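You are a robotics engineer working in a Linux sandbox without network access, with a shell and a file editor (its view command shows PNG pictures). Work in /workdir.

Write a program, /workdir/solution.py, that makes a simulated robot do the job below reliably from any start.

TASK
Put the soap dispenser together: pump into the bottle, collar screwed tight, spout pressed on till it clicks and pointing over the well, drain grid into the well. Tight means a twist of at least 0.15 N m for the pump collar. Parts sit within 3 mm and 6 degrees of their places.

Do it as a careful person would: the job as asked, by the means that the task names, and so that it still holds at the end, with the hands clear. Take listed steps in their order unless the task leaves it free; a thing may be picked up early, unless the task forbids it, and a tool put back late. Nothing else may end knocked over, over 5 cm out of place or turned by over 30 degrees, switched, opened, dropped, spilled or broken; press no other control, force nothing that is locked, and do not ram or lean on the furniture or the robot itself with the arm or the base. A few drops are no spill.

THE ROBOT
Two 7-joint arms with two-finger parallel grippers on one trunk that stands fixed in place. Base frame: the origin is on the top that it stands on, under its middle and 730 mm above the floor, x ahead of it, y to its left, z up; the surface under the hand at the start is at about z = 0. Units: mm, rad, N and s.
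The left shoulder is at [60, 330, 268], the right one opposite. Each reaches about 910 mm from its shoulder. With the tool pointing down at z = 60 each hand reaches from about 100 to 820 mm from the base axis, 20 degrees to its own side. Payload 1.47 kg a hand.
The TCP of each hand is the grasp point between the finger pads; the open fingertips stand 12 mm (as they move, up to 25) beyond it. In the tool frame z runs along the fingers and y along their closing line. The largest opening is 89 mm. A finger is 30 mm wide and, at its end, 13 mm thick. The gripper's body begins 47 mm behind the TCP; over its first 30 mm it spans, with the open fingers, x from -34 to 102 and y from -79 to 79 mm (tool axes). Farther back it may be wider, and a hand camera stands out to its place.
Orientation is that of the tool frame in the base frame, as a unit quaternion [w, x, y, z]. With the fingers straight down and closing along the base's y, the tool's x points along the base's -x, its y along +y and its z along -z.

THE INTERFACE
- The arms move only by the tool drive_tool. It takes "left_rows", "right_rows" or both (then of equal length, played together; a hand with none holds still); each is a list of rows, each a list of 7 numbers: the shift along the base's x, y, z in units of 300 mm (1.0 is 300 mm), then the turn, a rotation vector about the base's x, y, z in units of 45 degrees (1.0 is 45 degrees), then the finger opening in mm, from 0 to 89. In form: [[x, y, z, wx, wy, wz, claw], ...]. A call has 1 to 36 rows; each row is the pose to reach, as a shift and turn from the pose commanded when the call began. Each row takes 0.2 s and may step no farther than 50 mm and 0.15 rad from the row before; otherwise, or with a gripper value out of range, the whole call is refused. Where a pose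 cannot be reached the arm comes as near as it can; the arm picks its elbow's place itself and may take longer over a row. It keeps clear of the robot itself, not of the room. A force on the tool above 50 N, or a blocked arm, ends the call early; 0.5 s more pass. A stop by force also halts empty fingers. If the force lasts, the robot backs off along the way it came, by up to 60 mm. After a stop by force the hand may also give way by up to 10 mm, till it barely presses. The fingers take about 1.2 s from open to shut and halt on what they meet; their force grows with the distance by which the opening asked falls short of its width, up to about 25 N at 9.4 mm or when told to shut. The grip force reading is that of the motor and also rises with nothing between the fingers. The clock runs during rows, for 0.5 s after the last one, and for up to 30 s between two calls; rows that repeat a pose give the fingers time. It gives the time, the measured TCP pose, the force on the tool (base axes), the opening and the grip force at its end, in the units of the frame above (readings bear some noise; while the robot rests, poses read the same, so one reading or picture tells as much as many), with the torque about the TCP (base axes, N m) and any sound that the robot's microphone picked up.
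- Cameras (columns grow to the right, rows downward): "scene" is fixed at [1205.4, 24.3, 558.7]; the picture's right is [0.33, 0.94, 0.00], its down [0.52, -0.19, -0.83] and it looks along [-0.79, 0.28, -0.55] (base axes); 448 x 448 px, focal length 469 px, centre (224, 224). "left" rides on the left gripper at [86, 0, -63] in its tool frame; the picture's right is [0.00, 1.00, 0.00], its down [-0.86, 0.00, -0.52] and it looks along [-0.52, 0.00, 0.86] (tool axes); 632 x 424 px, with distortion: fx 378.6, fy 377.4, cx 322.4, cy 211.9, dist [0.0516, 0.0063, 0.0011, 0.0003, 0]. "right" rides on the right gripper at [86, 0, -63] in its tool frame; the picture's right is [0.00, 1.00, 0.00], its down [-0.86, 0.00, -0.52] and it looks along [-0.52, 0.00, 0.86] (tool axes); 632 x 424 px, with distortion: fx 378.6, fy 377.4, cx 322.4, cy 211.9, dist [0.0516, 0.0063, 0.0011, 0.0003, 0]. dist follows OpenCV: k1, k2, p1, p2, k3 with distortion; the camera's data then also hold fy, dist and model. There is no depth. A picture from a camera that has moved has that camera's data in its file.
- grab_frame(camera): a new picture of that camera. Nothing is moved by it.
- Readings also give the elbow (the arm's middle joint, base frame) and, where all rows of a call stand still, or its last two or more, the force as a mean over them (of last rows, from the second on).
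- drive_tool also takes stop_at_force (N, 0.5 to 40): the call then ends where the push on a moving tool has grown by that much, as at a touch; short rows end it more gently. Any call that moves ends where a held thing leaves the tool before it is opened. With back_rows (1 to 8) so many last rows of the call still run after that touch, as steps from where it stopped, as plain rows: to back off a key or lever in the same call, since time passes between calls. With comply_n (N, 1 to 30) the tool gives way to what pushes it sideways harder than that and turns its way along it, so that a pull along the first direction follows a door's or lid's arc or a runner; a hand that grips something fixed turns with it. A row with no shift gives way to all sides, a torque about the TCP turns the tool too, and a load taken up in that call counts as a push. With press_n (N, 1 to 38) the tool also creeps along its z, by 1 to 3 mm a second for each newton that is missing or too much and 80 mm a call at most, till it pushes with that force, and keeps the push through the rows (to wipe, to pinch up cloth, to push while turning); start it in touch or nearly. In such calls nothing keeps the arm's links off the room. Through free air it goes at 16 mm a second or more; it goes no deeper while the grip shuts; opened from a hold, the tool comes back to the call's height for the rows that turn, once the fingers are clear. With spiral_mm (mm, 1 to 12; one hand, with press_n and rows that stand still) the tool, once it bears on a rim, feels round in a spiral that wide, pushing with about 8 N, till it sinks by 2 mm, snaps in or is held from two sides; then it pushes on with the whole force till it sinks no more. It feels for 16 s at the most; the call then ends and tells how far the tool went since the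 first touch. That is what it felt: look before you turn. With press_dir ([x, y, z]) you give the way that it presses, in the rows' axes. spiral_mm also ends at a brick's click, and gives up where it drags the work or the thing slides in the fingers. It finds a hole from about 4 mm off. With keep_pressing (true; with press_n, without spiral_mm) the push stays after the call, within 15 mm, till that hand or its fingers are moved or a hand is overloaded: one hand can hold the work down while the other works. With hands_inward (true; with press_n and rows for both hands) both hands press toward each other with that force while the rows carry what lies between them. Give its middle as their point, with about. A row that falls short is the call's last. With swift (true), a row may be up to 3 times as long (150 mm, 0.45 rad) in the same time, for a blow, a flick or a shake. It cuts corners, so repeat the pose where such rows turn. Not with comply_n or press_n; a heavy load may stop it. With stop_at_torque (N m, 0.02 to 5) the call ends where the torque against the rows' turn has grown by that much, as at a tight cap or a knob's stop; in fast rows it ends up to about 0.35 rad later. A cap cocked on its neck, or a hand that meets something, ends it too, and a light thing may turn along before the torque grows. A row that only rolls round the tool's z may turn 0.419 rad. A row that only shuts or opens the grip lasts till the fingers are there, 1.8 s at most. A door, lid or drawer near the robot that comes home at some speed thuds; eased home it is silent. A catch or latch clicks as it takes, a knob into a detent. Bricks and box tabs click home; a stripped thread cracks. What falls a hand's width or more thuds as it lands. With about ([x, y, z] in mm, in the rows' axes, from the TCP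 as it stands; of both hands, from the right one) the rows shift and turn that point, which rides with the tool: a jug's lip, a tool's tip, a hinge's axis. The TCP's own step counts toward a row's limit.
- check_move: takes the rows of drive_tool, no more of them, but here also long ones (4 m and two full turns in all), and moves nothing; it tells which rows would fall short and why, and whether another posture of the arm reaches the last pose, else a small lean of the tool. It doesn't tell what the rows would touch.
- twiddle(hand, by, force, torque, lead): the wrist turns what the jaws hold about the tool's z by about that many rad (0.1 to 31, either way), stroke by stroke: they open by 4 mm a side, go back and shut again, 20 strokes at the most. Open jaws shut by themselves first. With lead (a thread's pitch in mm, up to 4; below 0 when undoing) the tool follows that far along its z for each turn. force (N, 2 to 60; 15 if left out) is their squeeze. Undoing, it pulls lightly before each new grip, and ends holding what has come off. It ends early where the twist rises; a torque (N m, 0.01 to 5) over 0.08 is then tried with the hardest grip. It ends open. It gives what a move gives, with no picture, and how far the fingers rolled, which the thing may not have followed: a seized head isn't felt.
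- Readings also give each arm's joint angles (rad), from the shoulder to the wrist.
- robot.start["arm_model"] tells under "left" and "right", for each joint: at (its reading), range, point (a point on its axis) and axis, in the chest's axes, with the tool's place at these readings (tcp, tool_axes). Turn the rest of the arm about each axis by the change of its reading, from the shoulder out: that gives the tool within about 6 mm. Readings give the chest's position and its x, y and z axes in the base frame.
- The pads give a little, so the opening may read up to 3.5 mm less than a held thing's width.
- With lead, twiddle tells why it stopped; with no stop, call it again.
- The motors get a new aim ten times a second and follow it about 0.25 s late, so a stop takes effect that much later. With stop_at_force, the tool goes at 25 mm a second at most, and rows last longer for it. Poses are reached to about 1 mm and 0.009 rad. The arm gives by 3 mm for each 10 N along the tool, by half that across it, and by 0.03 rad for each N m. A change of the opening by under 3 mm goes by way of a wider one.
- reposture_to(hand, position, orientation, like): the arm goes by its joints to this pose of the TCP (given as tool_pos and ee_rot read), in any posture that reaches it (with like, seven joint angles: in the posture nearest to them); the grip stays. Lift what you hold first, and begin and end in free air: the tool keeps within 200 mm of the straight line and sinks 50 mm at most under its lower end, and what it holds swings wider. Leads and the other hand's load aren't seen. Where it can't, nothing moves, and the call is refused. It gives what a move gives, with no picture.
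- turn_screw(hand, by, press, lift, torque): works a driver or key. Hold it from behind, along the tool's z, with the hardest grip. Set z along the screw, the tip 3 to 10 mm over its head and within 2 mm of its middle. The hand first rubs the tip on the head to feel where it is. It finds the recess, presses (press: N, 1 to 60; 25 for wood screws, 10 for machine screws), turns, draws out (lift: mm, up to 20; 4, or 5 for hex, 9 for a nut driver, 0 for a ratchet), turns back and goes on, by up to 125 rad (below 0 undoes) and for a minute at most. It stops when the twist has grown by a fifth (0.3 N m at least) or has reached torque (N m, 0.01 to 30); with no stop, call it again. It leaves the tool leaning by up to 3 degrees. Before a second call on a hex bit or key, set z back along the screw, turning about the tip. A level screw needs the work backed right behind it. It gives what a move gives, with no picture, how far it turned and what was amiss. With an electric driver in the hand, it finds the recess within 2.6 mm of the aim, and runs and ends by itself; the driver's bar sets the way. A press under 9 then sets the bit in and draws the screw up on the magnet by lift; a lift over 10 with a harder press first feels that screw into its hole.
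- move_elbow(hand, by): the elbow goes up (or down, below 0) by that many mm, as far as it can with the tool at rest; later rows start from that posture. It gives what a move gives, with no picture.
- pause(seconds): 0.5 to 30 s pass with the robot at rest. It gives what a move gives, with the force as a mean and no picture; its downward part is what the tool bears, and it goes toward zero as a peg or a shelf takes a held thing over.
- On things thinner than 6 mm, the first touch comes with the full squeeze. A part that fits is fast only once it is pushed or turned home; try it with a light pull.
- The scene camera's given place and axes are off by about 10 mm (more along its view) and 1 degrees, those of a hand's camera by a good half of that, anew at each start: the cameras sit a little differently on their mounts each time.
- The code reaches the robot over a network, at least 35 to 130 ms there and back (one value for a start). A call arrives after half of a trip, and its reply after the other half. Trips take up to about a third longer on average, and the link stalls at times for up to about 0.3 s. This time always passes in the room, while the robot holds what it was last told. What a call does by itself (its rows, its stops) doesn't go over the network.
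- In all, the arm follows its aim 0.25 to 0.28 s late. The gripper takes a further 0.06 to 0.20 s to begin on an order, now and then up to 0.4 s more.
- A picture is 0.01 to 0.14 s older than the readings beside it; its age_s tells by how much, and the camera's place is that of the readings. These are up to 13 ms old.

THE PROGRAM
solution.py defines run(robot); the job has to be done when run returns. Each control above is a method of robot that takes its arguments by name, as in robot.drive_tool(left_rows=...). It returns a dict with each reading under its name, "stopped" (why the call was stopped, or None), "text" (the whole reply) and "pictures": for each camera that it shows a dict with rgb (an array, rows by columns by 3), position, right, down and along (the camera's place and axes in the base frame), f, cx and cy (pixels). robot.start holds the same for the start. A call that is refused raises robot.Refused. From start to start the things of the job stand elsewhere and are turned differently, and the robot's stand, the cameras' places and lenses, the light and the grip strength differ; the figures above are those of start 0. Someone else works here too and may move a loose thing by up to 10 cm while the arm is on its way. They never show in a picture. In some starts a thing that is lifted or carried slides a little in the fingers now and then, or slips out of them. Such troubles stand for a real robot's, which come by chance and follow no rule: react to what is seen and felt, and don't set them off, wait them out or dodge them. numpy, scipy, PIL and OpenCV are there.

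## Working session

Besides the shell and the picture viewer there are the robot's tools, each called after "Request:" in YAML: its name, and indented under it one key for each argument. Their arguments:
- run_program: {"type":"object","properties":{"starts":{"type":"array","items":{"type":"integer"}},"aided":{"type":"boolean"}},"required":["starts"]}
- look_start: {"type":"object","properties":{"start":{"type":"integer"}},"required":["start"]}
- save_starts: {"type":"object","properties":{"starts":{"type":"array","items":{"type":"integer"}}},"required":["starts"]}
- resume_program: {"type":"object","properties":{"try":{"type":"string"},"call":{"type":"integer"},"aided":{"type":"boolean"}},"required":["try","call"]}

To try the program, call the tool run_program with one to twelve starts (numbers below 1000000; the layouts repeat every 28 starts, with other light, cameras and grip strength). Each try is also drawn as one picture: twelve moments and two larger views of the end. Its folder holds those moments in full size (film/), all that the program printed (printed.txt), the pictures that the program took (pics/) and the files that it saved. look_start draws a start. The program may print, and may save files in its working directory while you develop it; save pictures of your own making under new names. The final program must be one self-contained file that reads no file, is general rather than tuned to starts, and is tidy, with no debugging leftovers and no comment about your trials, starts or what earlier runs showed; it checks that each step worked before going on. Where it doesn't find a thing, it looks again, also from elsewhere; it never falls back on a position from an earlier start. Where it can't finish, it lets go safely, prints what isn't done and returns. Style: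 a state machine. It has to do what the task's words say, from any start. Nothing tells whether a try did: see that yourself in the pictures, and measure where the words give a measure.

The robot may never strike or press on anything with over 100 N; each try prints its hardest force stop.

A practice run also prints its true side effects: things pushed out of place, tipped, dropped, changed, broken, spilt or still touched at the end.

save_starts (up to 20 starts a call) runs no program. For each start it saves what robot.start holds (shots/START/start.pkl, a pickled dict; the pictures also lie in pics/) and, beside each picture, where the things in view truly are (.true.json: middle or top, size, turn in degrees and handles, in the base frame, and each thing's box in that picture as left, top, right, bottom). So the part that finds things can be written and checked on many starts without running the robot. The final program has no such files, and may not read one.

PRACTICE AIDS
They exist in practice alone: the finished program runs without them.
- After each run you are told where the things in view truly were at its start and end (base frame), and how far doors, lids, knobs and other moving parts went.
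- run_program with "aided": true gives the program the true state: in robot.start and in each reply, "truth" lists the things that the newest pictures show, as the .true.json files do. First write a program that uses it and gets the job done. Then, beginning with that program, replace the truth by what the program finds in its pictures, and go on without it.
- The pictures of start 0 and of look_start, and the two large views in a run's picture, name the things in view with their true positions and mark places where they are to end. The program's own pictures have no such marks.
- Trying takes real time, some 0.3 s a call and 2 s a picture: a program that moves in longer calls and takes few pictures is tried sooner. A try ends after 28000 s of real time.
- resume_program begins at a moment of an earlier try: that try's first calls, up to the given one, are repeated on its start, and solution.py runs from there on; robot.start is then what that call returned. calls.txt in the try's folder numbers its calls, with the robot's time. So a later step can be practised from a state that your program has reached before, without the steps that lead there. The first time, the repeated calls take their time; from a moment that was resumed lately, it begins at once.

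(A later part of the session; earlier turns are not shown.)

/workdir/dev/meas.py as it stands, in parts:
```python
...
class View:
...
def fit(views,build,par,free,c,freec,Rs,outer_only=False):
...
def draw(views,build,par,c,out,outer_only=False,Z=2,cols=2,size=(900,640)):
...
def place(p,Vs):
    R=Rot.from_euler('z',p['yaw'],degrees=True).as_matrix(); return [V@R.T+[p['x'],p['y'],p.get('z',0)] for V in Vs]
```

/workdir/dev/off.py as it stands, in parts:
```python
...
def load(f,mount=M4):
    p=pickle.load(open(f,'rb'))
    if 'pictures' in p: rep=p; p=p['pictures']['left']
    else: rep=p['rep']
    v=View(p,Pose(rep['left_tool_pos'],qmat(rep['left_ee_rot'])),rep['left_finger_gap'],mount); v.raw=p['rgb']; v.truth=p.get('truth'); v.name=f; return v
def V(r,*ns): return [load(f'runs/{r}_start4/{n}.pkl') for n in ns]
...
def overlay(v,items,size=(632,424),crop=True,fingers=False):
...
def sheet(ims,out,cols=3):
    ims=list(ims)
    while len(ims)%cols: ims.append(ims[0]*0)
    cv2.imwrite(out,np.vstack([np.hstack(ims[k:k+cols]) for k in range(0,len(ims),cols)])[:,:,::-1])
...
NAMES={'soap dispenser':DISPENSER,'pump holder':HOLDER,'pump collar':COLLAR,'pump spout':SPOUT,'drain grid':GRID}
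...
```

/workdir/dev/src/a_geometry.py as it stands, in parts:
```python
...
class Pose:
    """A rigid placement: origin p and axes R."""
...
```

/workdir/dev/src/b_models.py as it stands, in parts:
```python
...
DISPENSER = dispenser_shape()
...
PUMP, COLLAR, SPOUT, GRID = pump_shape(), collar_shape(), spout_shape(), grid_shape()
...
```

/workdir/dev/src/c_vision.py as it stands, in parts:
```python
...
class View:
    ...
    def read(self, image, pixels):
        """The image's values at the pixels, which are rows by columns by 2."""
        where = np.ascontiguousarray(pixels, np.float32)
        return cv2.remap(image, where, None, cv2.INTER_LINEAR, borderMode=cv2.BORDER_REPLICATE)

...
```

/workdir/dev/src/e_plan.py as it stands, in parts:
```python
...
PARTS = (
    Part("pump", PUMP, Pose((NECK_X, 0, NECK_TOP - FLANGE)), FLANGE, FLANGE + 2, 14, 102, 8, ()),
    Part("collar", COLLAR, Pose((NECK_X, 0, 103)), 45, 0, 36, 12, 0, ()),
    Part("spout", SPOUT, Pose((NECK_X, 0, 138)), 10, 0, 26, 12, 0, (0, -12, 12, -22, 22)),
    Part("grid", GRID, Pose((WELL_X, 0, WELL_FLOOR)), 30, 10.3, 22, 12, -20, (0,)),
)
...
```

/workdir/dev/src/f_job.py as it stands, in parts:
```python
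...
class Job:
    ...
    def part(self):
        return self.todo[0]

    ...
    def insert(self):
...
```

```bash
cd /workdir; cat >> dev/off.py <<'EOF'

ALL=dict(NAMES); ALL['soap pump']=PUMP; NM={v:k for k,v in ALL.items()}
def loadj(f):
    d=pickle.load(open(f,'rb')); j=d['job']; up=lambda a: a and Pose(*a)
    v=load(f,up(j['mount'])); v.grip=up(j['grip']); v.loose={ALL[k]:up(a) for k,a in j['loose'].items()}; v.fitted={ALL[k]:up(a) for k,a in j['fitted'].items()}
    v.part=next((p for p in PARTS if p.name==j['part']),None); v.T={t['name']:t for t in v.truth or []}
    v.things=list(v.loose.items())+[(s,v.loose[DISPENSER]@p) for s,p in v.fitted.items()]
    if v.grip: v.things.append((v.part.shape,v.tool@v.grip))
    return v
def rest(v,s): return [t for t in v.things if t[0] is not s]
def g1(pat): return sorted(glob.glob(pat))[0]
EOF
cat > dev/u1.py <<'EOF'
exec(open('dev/off.py').read())
ims=[]
for f,s in (('014_start1/v21',SPOUT),('014_start1/v25',SPOUT),('014_start1/v26',DISPENSER),('014_start0/v23',SPOUT),('014_start0/v25',SPOUT),('014_start0/v27',GRID)):
    v=loadj(g1('runs/%s*'%f)); p=dict(v.things)[s]
    ims.append(overlay(v,[(s,p,rest(v,s))]))
sheet(ims,'/tmp/a.png',2)
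EOF
OMP_NUM_THREADS=1 python dev/u1.py
```

```text
(no output)
```

View /tmp/a.png

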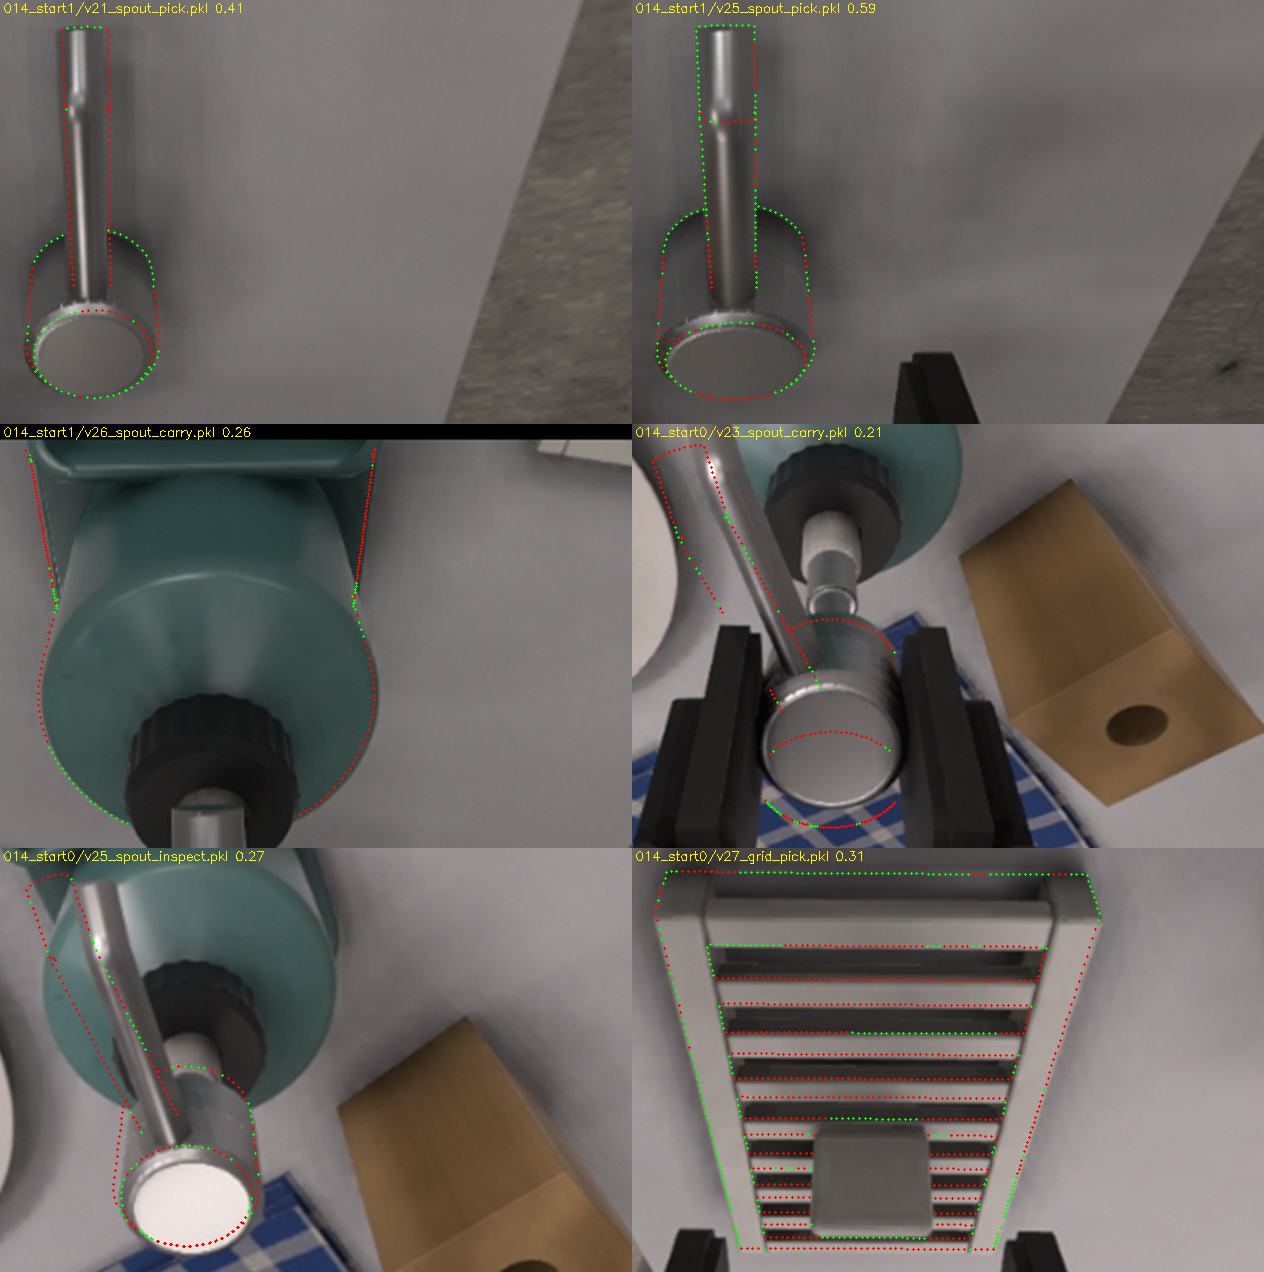

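```bash
cd /workdir; cat dev/meas.py | head -100; cat dev/m5.py; ls runs/013_start0 runs/0{05,06,07,08,09,10,11,12}_start4 | tr '\n' ' '
```

```text
"""Offline measuring of part dimensions by edge fits with free dimensions."""
import numpy as np, cv2, pickle
from scipy.spatial import ConvexHull
from scipy.spatial.transform import Rotation as Rot
from scipy.optimize import least_squares
from scipy.ndimage import map_coordinates, gaussian_filter
np.set_printoptions(precision=2,suppress=True,linewidth=200)
def qrot(q): return Rot.from_quat([q[1],q[2],q[3],q[0]])
class View:
    def __init__(s,f,usetool=False):
        p=pickle.load(open(f,'rb')); p=list(p['pictures'].values())[0] if 'pictures' in p else p; s.p=p; s.rgb=p['rgb']; s.img=gaussian_filter(p['rgb'].astype(float),(.6,.6,0))
        s.R0=Rot.from_matrix(np.array([p['right'],p['down'],p['along']]).T).as_matrix(); s.t0=np.array(p['position'])
        if usetool:
            R=qrot(p['rep']['left_ee_rot']).as_matrix(); s.t0=p['rep']['left_tool_pos']+R@[86.2,0,-64.1]
            s.R0=R@Rot.from_matrix(np.array([[0,1,0],[-.856,0,-.517],[-.517,0,.856]]).T).as_matrix()
    def pose(s,c): return s.R0@Rot.from_rotvec(c[3:6]*1e-3).as_matrix(), s.t0+s.R0@c[:3]
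    def proj(s,P,c):
        R,t=s.pose(c); q=(P-t)@R; x=q[:,0]/q[:,2]; y=q[:,1]/q[:,2]; p=s.p; k1,k2,p1,p2,k3=p.get('dist',np.zeros(5))
        r=x*x+y*y; g=1+k1*r+k2*r*r
        f=1+(c[6]*1e-3 if len(c)>6 else 0)
        return np.c_[f*p['f']*(x*g+2*p1*x*y+p2*(r+2*x*x))+p['cx'],f*p.get('fy',p['f'])*(y*g+p1*(r+2*y*y)+2*p2*x*y)+p['cy']]
def ring(r,z,x=0,y=0,n=64):
    a=np.arange(n)*2*np.pi/n; return np.c_[x+r*np.cos(a),y+r*np.sin(a),np.full(n,z)]
def rrect(x0,x1,w,r,z):
    out=[]
    for k,(cx,cy) in enumerate([(x1-r,w-r),(x0+r,w-r),(x0+r,-w+r),(x1-r,-w+r)]):
        a=(k+np.linspace(0,1,6))*np.pi/2; out.append(np.c_[cx+r*np.cos(a),cy+r*np.sin(a),np.full(6,z)])
    return np.vstack(out)
def hidden(P,cam,solids,shrink=.35):
    h=np.zeros(len(P),bool)
    for V in solids:
        E=ConvexHull(V).equations; a=E[:,:3]@cam+E[:,3]+shrink; b=(P-cam)@E[:,:3].T
        with np.errstate(divide='ignore',invalid='ignore'): t=-a/b
        h|=np.where(b<0,t,0).max(1)<np.minimum(np.where(b>0,t,9).min(1),1)
    return h
def samples(v,c,model,outer_only,spacing=3):
    solids,lines=model[:2]; occ=model[2] if len(model)>2 else []
    allV=np.vstack(solids+lines); off=0; I=[]; uv=v.proj(allV,c); hulls=[]
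    for k,V in enumerate(solids+lines):
        if k<len(solids):
            h=ConvexHull(uv[off:off+len(V)]).vertices+off; hulls.append(uv[h].astype(np.float32))
        else: h=np.arange(len(V))+off
        e=np.c_[h,np.roll(h,-1)]
        if len(h)==2: e=e[:1]
        L=np.linalg.norm(uv[e[:,0]]-uv[e[:,1]],axis=1); cum=np.r_[0,np.cumsum(L)]
        sx=np.arange(spacing/2,cum[-1],spacing); j=np.searchsorted(cum,sx)-1
        I.append(np.c_[e[j],(sx-cum[j])/L[j],np.full(len(j),k)]); off+=len(V)
    I=np.vstack(I); i,j,w,k=I[:,0].astype(int),I[:,1].astype(int),I[:,2:3],I[:,3].astype(int)
    P=allV[i]*(1-w)+allV[j]*w; q=v.proj(P,c); t=uv[j]-uv[i]; t/=np.linalg.norm(t,axis=1)[:,None]; n=np.c_[t[:,1],-t[:,0]]
    ok=~hidden(P,v.pose(c)[1],solids+occ)&(q[:,0]>8)&(q[:,1]>8)&(q[:,0]<v.rgb.shape[1]-8)&(q[:,1]<v.rgb.shape[0]-8)
    if outer_only:
        for m in np.nonzero(ok&(k<len(solids)))[0]:
            for hk,h in enumerate(hulls):
                if hk!=k[m] and cv2.pointPolygonTest(h,tuple(map(float,q[m]+2*n[m])),False)>0: ok[m]=False
    dark=cv2.dilate((v.img.max(2)<70).astype(np.uint8)*(np.ptp(v.img,axis=2)<10)*(np.arange(v.rgb.shape[0])[:,None]>270).astype(np.uint8),np.ones((9,9)))
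    ok[ok]&=dark[q[ok,1].astype(int),q[ok,0].astype(int)]==0
    return i[ok],j[ok],w[ok],q[ok],n[ok],k[ok]
def search(v,q,n,R):
    s=np.arange(-R-1,R+1.01,.5); t=np.c_[-n[:,1],n[:,0]]; prof=0
    for d in (-1,0,1):
        X=q[:,None]+s[None,:,None]*n[:,None]+d*t[:,None]
        prof=prof+np.stack([map_coordinates(v.img[...,ch],[X[...,1],X[...,0]],order=1,mode='nearest') for ch in range(3)],-1)/3
    g=np.linalg.norm(prof[:,2:]-prof[:,:-2],axis=2); s=s[1:-1]
    pk=(g[:,1:-1]>=g[:,2:])&(g[:,1:-1]>g[:,:-2]); sc=np.where(pk,g[:,1:-1],0)*np.exp(-.5*(s[1:-1]/R)**2*2)
    b=sc.argmax(1)+1; r=np.arange(len(q)); a0,a1,a2=g[r,b-1],g[r,b],g[r,b+1]
    return s[b]+.25*(a0-a2)/np.minimum(a0-2*a1+a2,-1e-6), sc.max(1)>3
def fit(views,build,par,free,c,freec,Rs,outer_only=False):
    par=dict(par); c=np.array(c,float)
    for R in Rs:
        obs=[]
        for v in views:
            i,j,w,q,n,k=samples(v,c,build(par),outer_only); d,ok=search(v,q,n,R)
            obs.append((v,i[ok],j[ok],w[ok],(q+d[:,None]*n)[ok],n[ok]))
        def un(x):
            cc=c.copy(); cc[freec]=x[len(free):]; return {**par,**dict(zip(free,x))},cc
        def res(x,split=False):
            p,cc=un(x); m=build(p); V=np.vstack(m[0]+m[1])
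            r=[((v.proj(V[i]*(1-w)+V[j]*w,cc)-q)*n).sum(1) for v,i,j,w,q,n in obs]
            return r if split else np.concatenate(r+[(x-x0)*.1])
        x0=np.r_[[par[k] for k in free],c[freec]]
        sol=least_squares(res,x0,loss='cauchy',f_scale=max(.4,R/6),max_nfev=12,diff_step=None); par,c=un(sol.x)
    print('median |res| per view',np.array([np.median(np.abs(r)) for r in res(sol.x,True)]))
    print({k:round(float(v),2) for k,v in par.items()},'cam',c)
    return par,c
def draw(views,build,par,c,out,outer_only=False,Z=2,cols=2,size=(900,640)):
    ims=[]
    for v in views:
        i,j,w,q,n,k=samples(v,c,build(par),outer_only); lo=q.min(0)-10; hi=q.max(0)+10; Z=min(size[0]/(hi-lo)[0],size[1]/(hi-lo)[1])
        im=cv2.warpAffine(v.rgb,np.array([[Z,0,-lo[0]*Z],[0,Z,-lo[1]*Z]]),size,flags=cv2.INTER_CUBIC)
        for p in q: cv2.circle(im,tuple(np.round((p-lo)*Z).astype(int).tolist()),1,(255,0,0),-1)
        ims.append(im)
    while len(ims)%cols: ims.append(ims[0]*0)
    cv2.imwrite(out,np.vstack([np.hstack(ims[k:k+cols]) for k in range(0,len(ims),cols)])[:,:,::-1])
def place(p,Vs):
    R=Rot.from_euler('z',p['yaw'],degrees=True).as_matrix(); return [V@R.T+[p['x'],p['y'],p.get('z',0)] for V in Vs]
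import sys; sys.path.insert(0,'dev')
from meas import *
from m3 import disp
pd,c=pickle.load(open('dev/disp.pkl','rb'))
V=lambda r,*ns:[View(f'runs/{r}_start4/{n}.pkl') for n in ns]
def cyl(r,z0,z1,n=32): return np.vstack([ring(r,z0,n=n),ring(r,z1,n=n)])
def box(x0,x1,y0,y1,z0,z1): return np.array([[x,y,z] for x in(x0,x1) for y in(y0,y1) for z in(z0,z1)],float)
def sub(p,k): return {a[len(k):]:b for a,b in p.items() if a.startswith(k)}
def allm(p):
    S,L=disp(sub(p,'d_'))
    h=sub(p,'h_'); S+=place(h,[box(-h['a'],h['a'],-h['a'],h['a'],0,h['h'])])
    q=sub(p,'c_'); S+=place(q,[np.vstack([cyl(q['r'],q['z0'],q['z1']),ring(q['rt'],q['h'])])]); L+=place(q,[ring(q['hr'],q['h'])])
    g=sub(p,'g_')
    for k in range(-4,4):
        a,b=k*g['pitch']+g['bw'],(k+1)*g['pitch']-g['bw']; w=g['w']-g['rw']
        L+=place(g,[np.array([[a,-w,g['h']],[b,-w,g['h']],[b,w,g['h']],[a,w,g['h']]])])
    return S,L,place(h,[cyl(8,96,139)])
par={**{'d_'+k:v for k,v in pd.items()},**dict(h_x=635.8,h_y=108,h_yaw=77,h_a=30,h_h=96,c_x=649.3,c_y=12.9,c_yaw=0,c_r=18,c_z0=.5,c_z1=13,c_rt=16.5,c_h=17,c_hr=7.5,g_x=749.6,g_y=424.5,g_yaw=94.8,g_pitch=12.06,g_bw=2.7,g_w=32,g_rw=6.5,g_h=11.3)}
vs=V('005','o0',*['d%d'%k for k in range(11)],'p0','p1','p2','p3','g0','g1','g2')+V('006','pump_over','pump_pre')+V('007','c_over')
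free=['d_'+k for k in ['x','y','yaw','p0','p1','pw','pr0','pr1','pz0','br','bz','hr','hz','w0','w1','ww','wr','wz']]+['h_x','h_y','h_yaw','h_a','c_x','c_y','c_r','c_rt','c_hr','c_h','g_x','g_y','g_yaw','g_h','g_bw','g_rw','g_pitch']
p,c=fit(vs,allm,par,free,c,list(range(6)),[3,2,2,2],True)
pickle.dump((p,c),open('dev/all.pkl','wb'))
p2,c2=fit(vs,allm,p,free,c,list(range(7)),[2,2],True)
import io,contextlib
for v in vs:
    with contextlib.redirect_stdout(io.StringIO()) as f: _,cc=fit([v],allm,p,[],c,[3,4,5],[3,2,2],True)
    print(cc-c, f.getvalue().split('\n')[0][-8:],np.array(v.p['rep']['left_joint angles']))
runs/005_start4: calls.txt d0.pkl d1.pkl d10.pkl d2.pkl d3.pkl d4.pkl d5.pkl d6.pkl d7.pkl d8.pkl d9.pkl f0.pkl f12.pkl f26.pkl f36.pkl f50.pkl f70.pkl film film.png g0.pkl g1.pkl g2.pkl o0.pkl p0.pkl p1.pkl p2.pkl p3.pkl pics printed.txt solution.py  runs/006_start4: calls.txt film film.png pics printed.txt pump_done.pkl pump_grip.pkl pump_in.pkl pump_lift1.pkl pump_lift2.pkl pump_lift2s.pkl pump_neck.pkl pump_neck2.pkl pump_over.pkl pump_pre.pkl pump_side.pkl solution.py  runs/007_start4: c_done.pkl c_grip.pkl c_lift.pkl c_neck.pkl c_on.pkl c_over.pkl c_pre.pkl c_tw0.pkl c_tw1.pkl c_tw2.pkl c_tw3.pkl calls.txt film film.png pics printed.txt solution.py tmp.pkl  runs/008_start4: calls.txt film film.png g_grip.pkl g_lift.pkl g_over.pkl g_pre.pkl g_well.pkl pics printed.txt s0.pkl s1.pkl s2.pkl s_done.pkl s_grip.pkl s_lift.pkl s_neck.pkl s_on.pkl s_over.pkl s_pre.pkl s_pressed.pkl solution.py tmp.pkl  runs/009_start4: calls.txt film film.png pics printed.txt solution.py tmp.pkl  runs/010_start4: calls.txt film film.png pics printed.txt solution.py tmp.pkl  runs/011_start4: calls.txt film film.png pics printed.txt solution.py tmp.pkl  runs/012_start4: calls.txt film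 film.png g_done.pkl g_grip.pkl g_in.pkl g_ins.pkl g_lift.pkl g_over.pkl g_pre.pkl g_well.pkl g_well2.pkl gx.pkl gx2.pkl gy2.pkl gy25.pkl gy50.pkl gy89.pkl pics printed.txt solution.py tmp.pkl  runs/013_start0: c0.pkl c1.pkl c2.pkl c3.pkl c4.pkl c5.pkl c6.pkl c7.pkl calls.txt film film.png n0.pkl n1.pkl n2.pkl o0.pkl o1.pkl pics printed.txt solution.py 
```

```bash
cd /workdir; cat > dev/u2.py <<'EOF'
exec(open('dev/off.py').read())
ims=[]
vs=V('005','g0','g1','g2')+V('012','g_pre','g_lift','g_done')
for v in vs: ims.append(v.raw)
sheet(ims,'/tmp/a.png',2)
EOF
OMP_NUM_THREADS=1 python dev/u2.py
```

```text
(no output)
```

View /tmp/a.png

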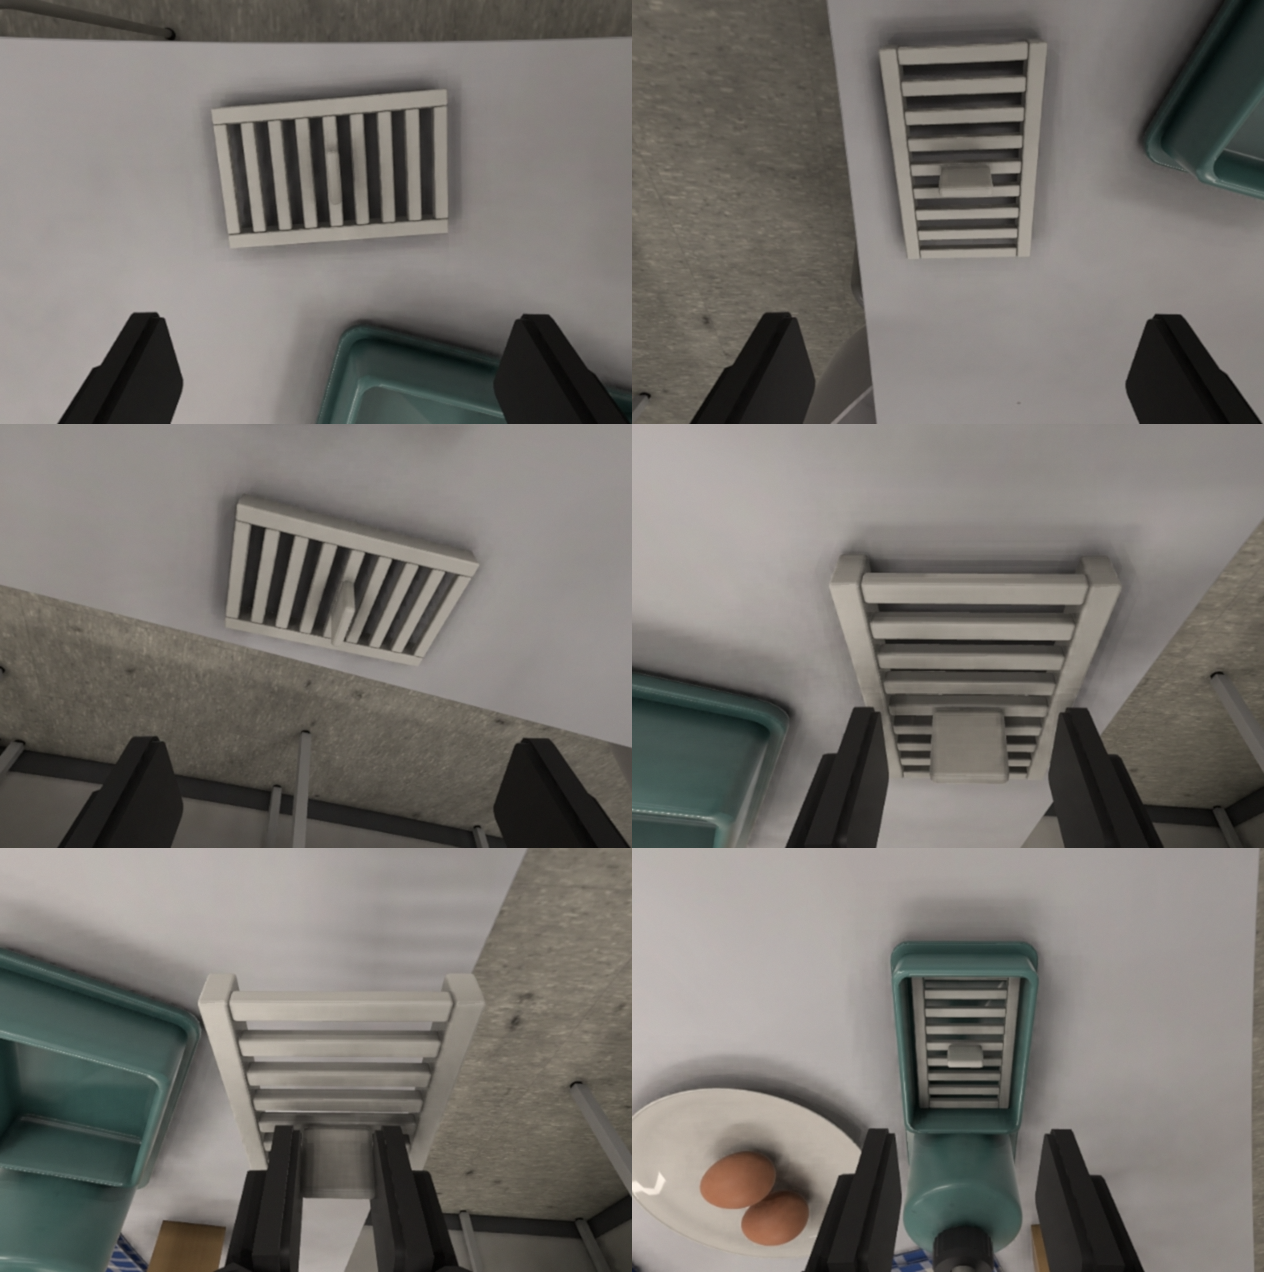

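```bash
cd /workdir; cat > dev/m6.py <<'EOF'
import sys; sys.path.insert(0,'dev')
from meas import *
pa,c=pickle.load(open('dev/all.pkl','rb'))
V=lambda r,*ns:[View(f'runs/{r}_start4/{n}.pkl') for n in ns]
def box(x0,x1,y0,y1,z0,z1): return np.array([[x,y,z] for x in(x0,x1) for y in(y0,y1) for z in(z0,z1)],float)
def bev(x0,x1,y0,y1,z0,z1,b): return np.vstack([box(x0+b,x1-b,y0+b,y1-b,z0,z1),box(x0,x1,y0+b,y1-b,z0+b,z1-b),box(x0+b,x1-b,y0,y1,z0+b,z1-b)])
def grid(p):
    b=p['b']
    S=[bev(-p['L'],p['L'],p['wi'],p['w'],0,p['h'],b),bev(-p['L'],p['L'],-p['w'],-p['wi'],0,p['h'],b)]
    S+=[bev(k*p['pitch']-p['bw'],k*p['pitch']+p['bw'],-p['wi']-2,p['wi']+2,p['b0'],p['b1'],b*.6) for k in range(-4,5)]
    S+=[bev(-p['tx'],p['tx'],-p['ty'],p['ty'],p['b1']-1,p['th'],b)]
    return place(p,S),[]
par=dict(x=pa['g_x'],y=pa['g_y'],yaw=pa['g_yaw'],L=51,w=32,wi=26,h=12,pitch=12,bw=3,b0=9,b1=12,tx=2.5,ty=11,th=34,b=.8)
vs=V('005','g0','g1','g2')+V('012','g_pre','g_over')
p,c=fit(vs,grid,par,[k for k in par if k!='b'],c,[],[4,3,2,2,2])
draw([vs[0],vs[1],vs[3],vs[4]],grid,p,c,'/tmp/a.png',size=(630,480))
EOF
OMP_NUM_THREADS=1 timeout 500 python dev/m6.py
```

```text
Traceback (most recent call last):
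  File "/workdir/dev/m6.py", line 3, in <module>
    pa,c=pickle.load(open('dev/all.pkl','rb'))
                     ~~~~^^^^^^^^^^^^^^^^^^^^
FileNotFoundError: [Errno 2] No such file or directory: 'dev/all.pkl'
```

View /tmp/a.png

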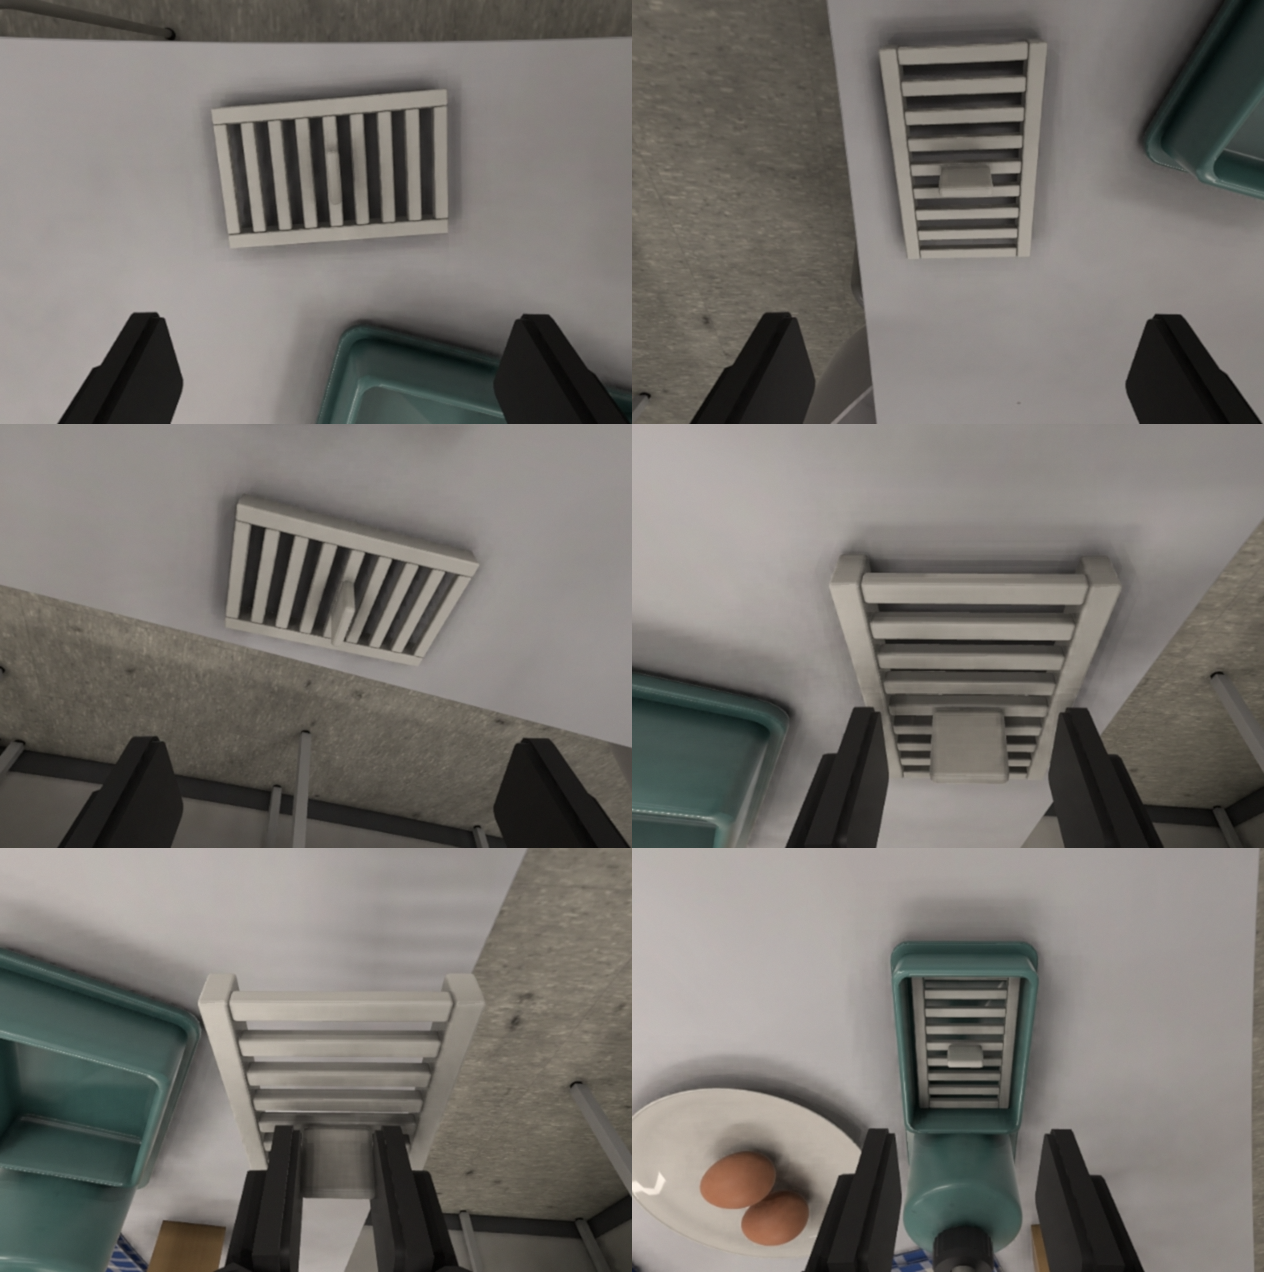

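```bash
cd /workdir; sed -i "s/pa,c=pickle.load(open('dev\/all.pkl','rb'))/pa=dict(g_x=749.6,g_y=424.5,g_yaw=94.8); c=np.r_[-3.6,-3.2,3.0,-7.9,-7.3,-3.5]/" dev/m6.py; OMP_NUM_THREADS=1 timeout 500 python dev/m6.py
```

```text
median |res| per view [0.28 0.28 0.67 0.23 0.56]
{'x': 749.49, 'y': 424.84, 'yaw': 94.8, 'L': 51.18, 'w': 32.07, 'wi': 25.38, 'h': 12.88, 'pitch': 12.05, 'bw': 2.84, 'b0': 8.12, 'b1': 12.96, 'tx': 2.85, 'ty': 10.68, 'th': 33.64, 'b': 0.8} cam [-3.6 -3.2  3.  -7.9 -7.3 -3.5]
```

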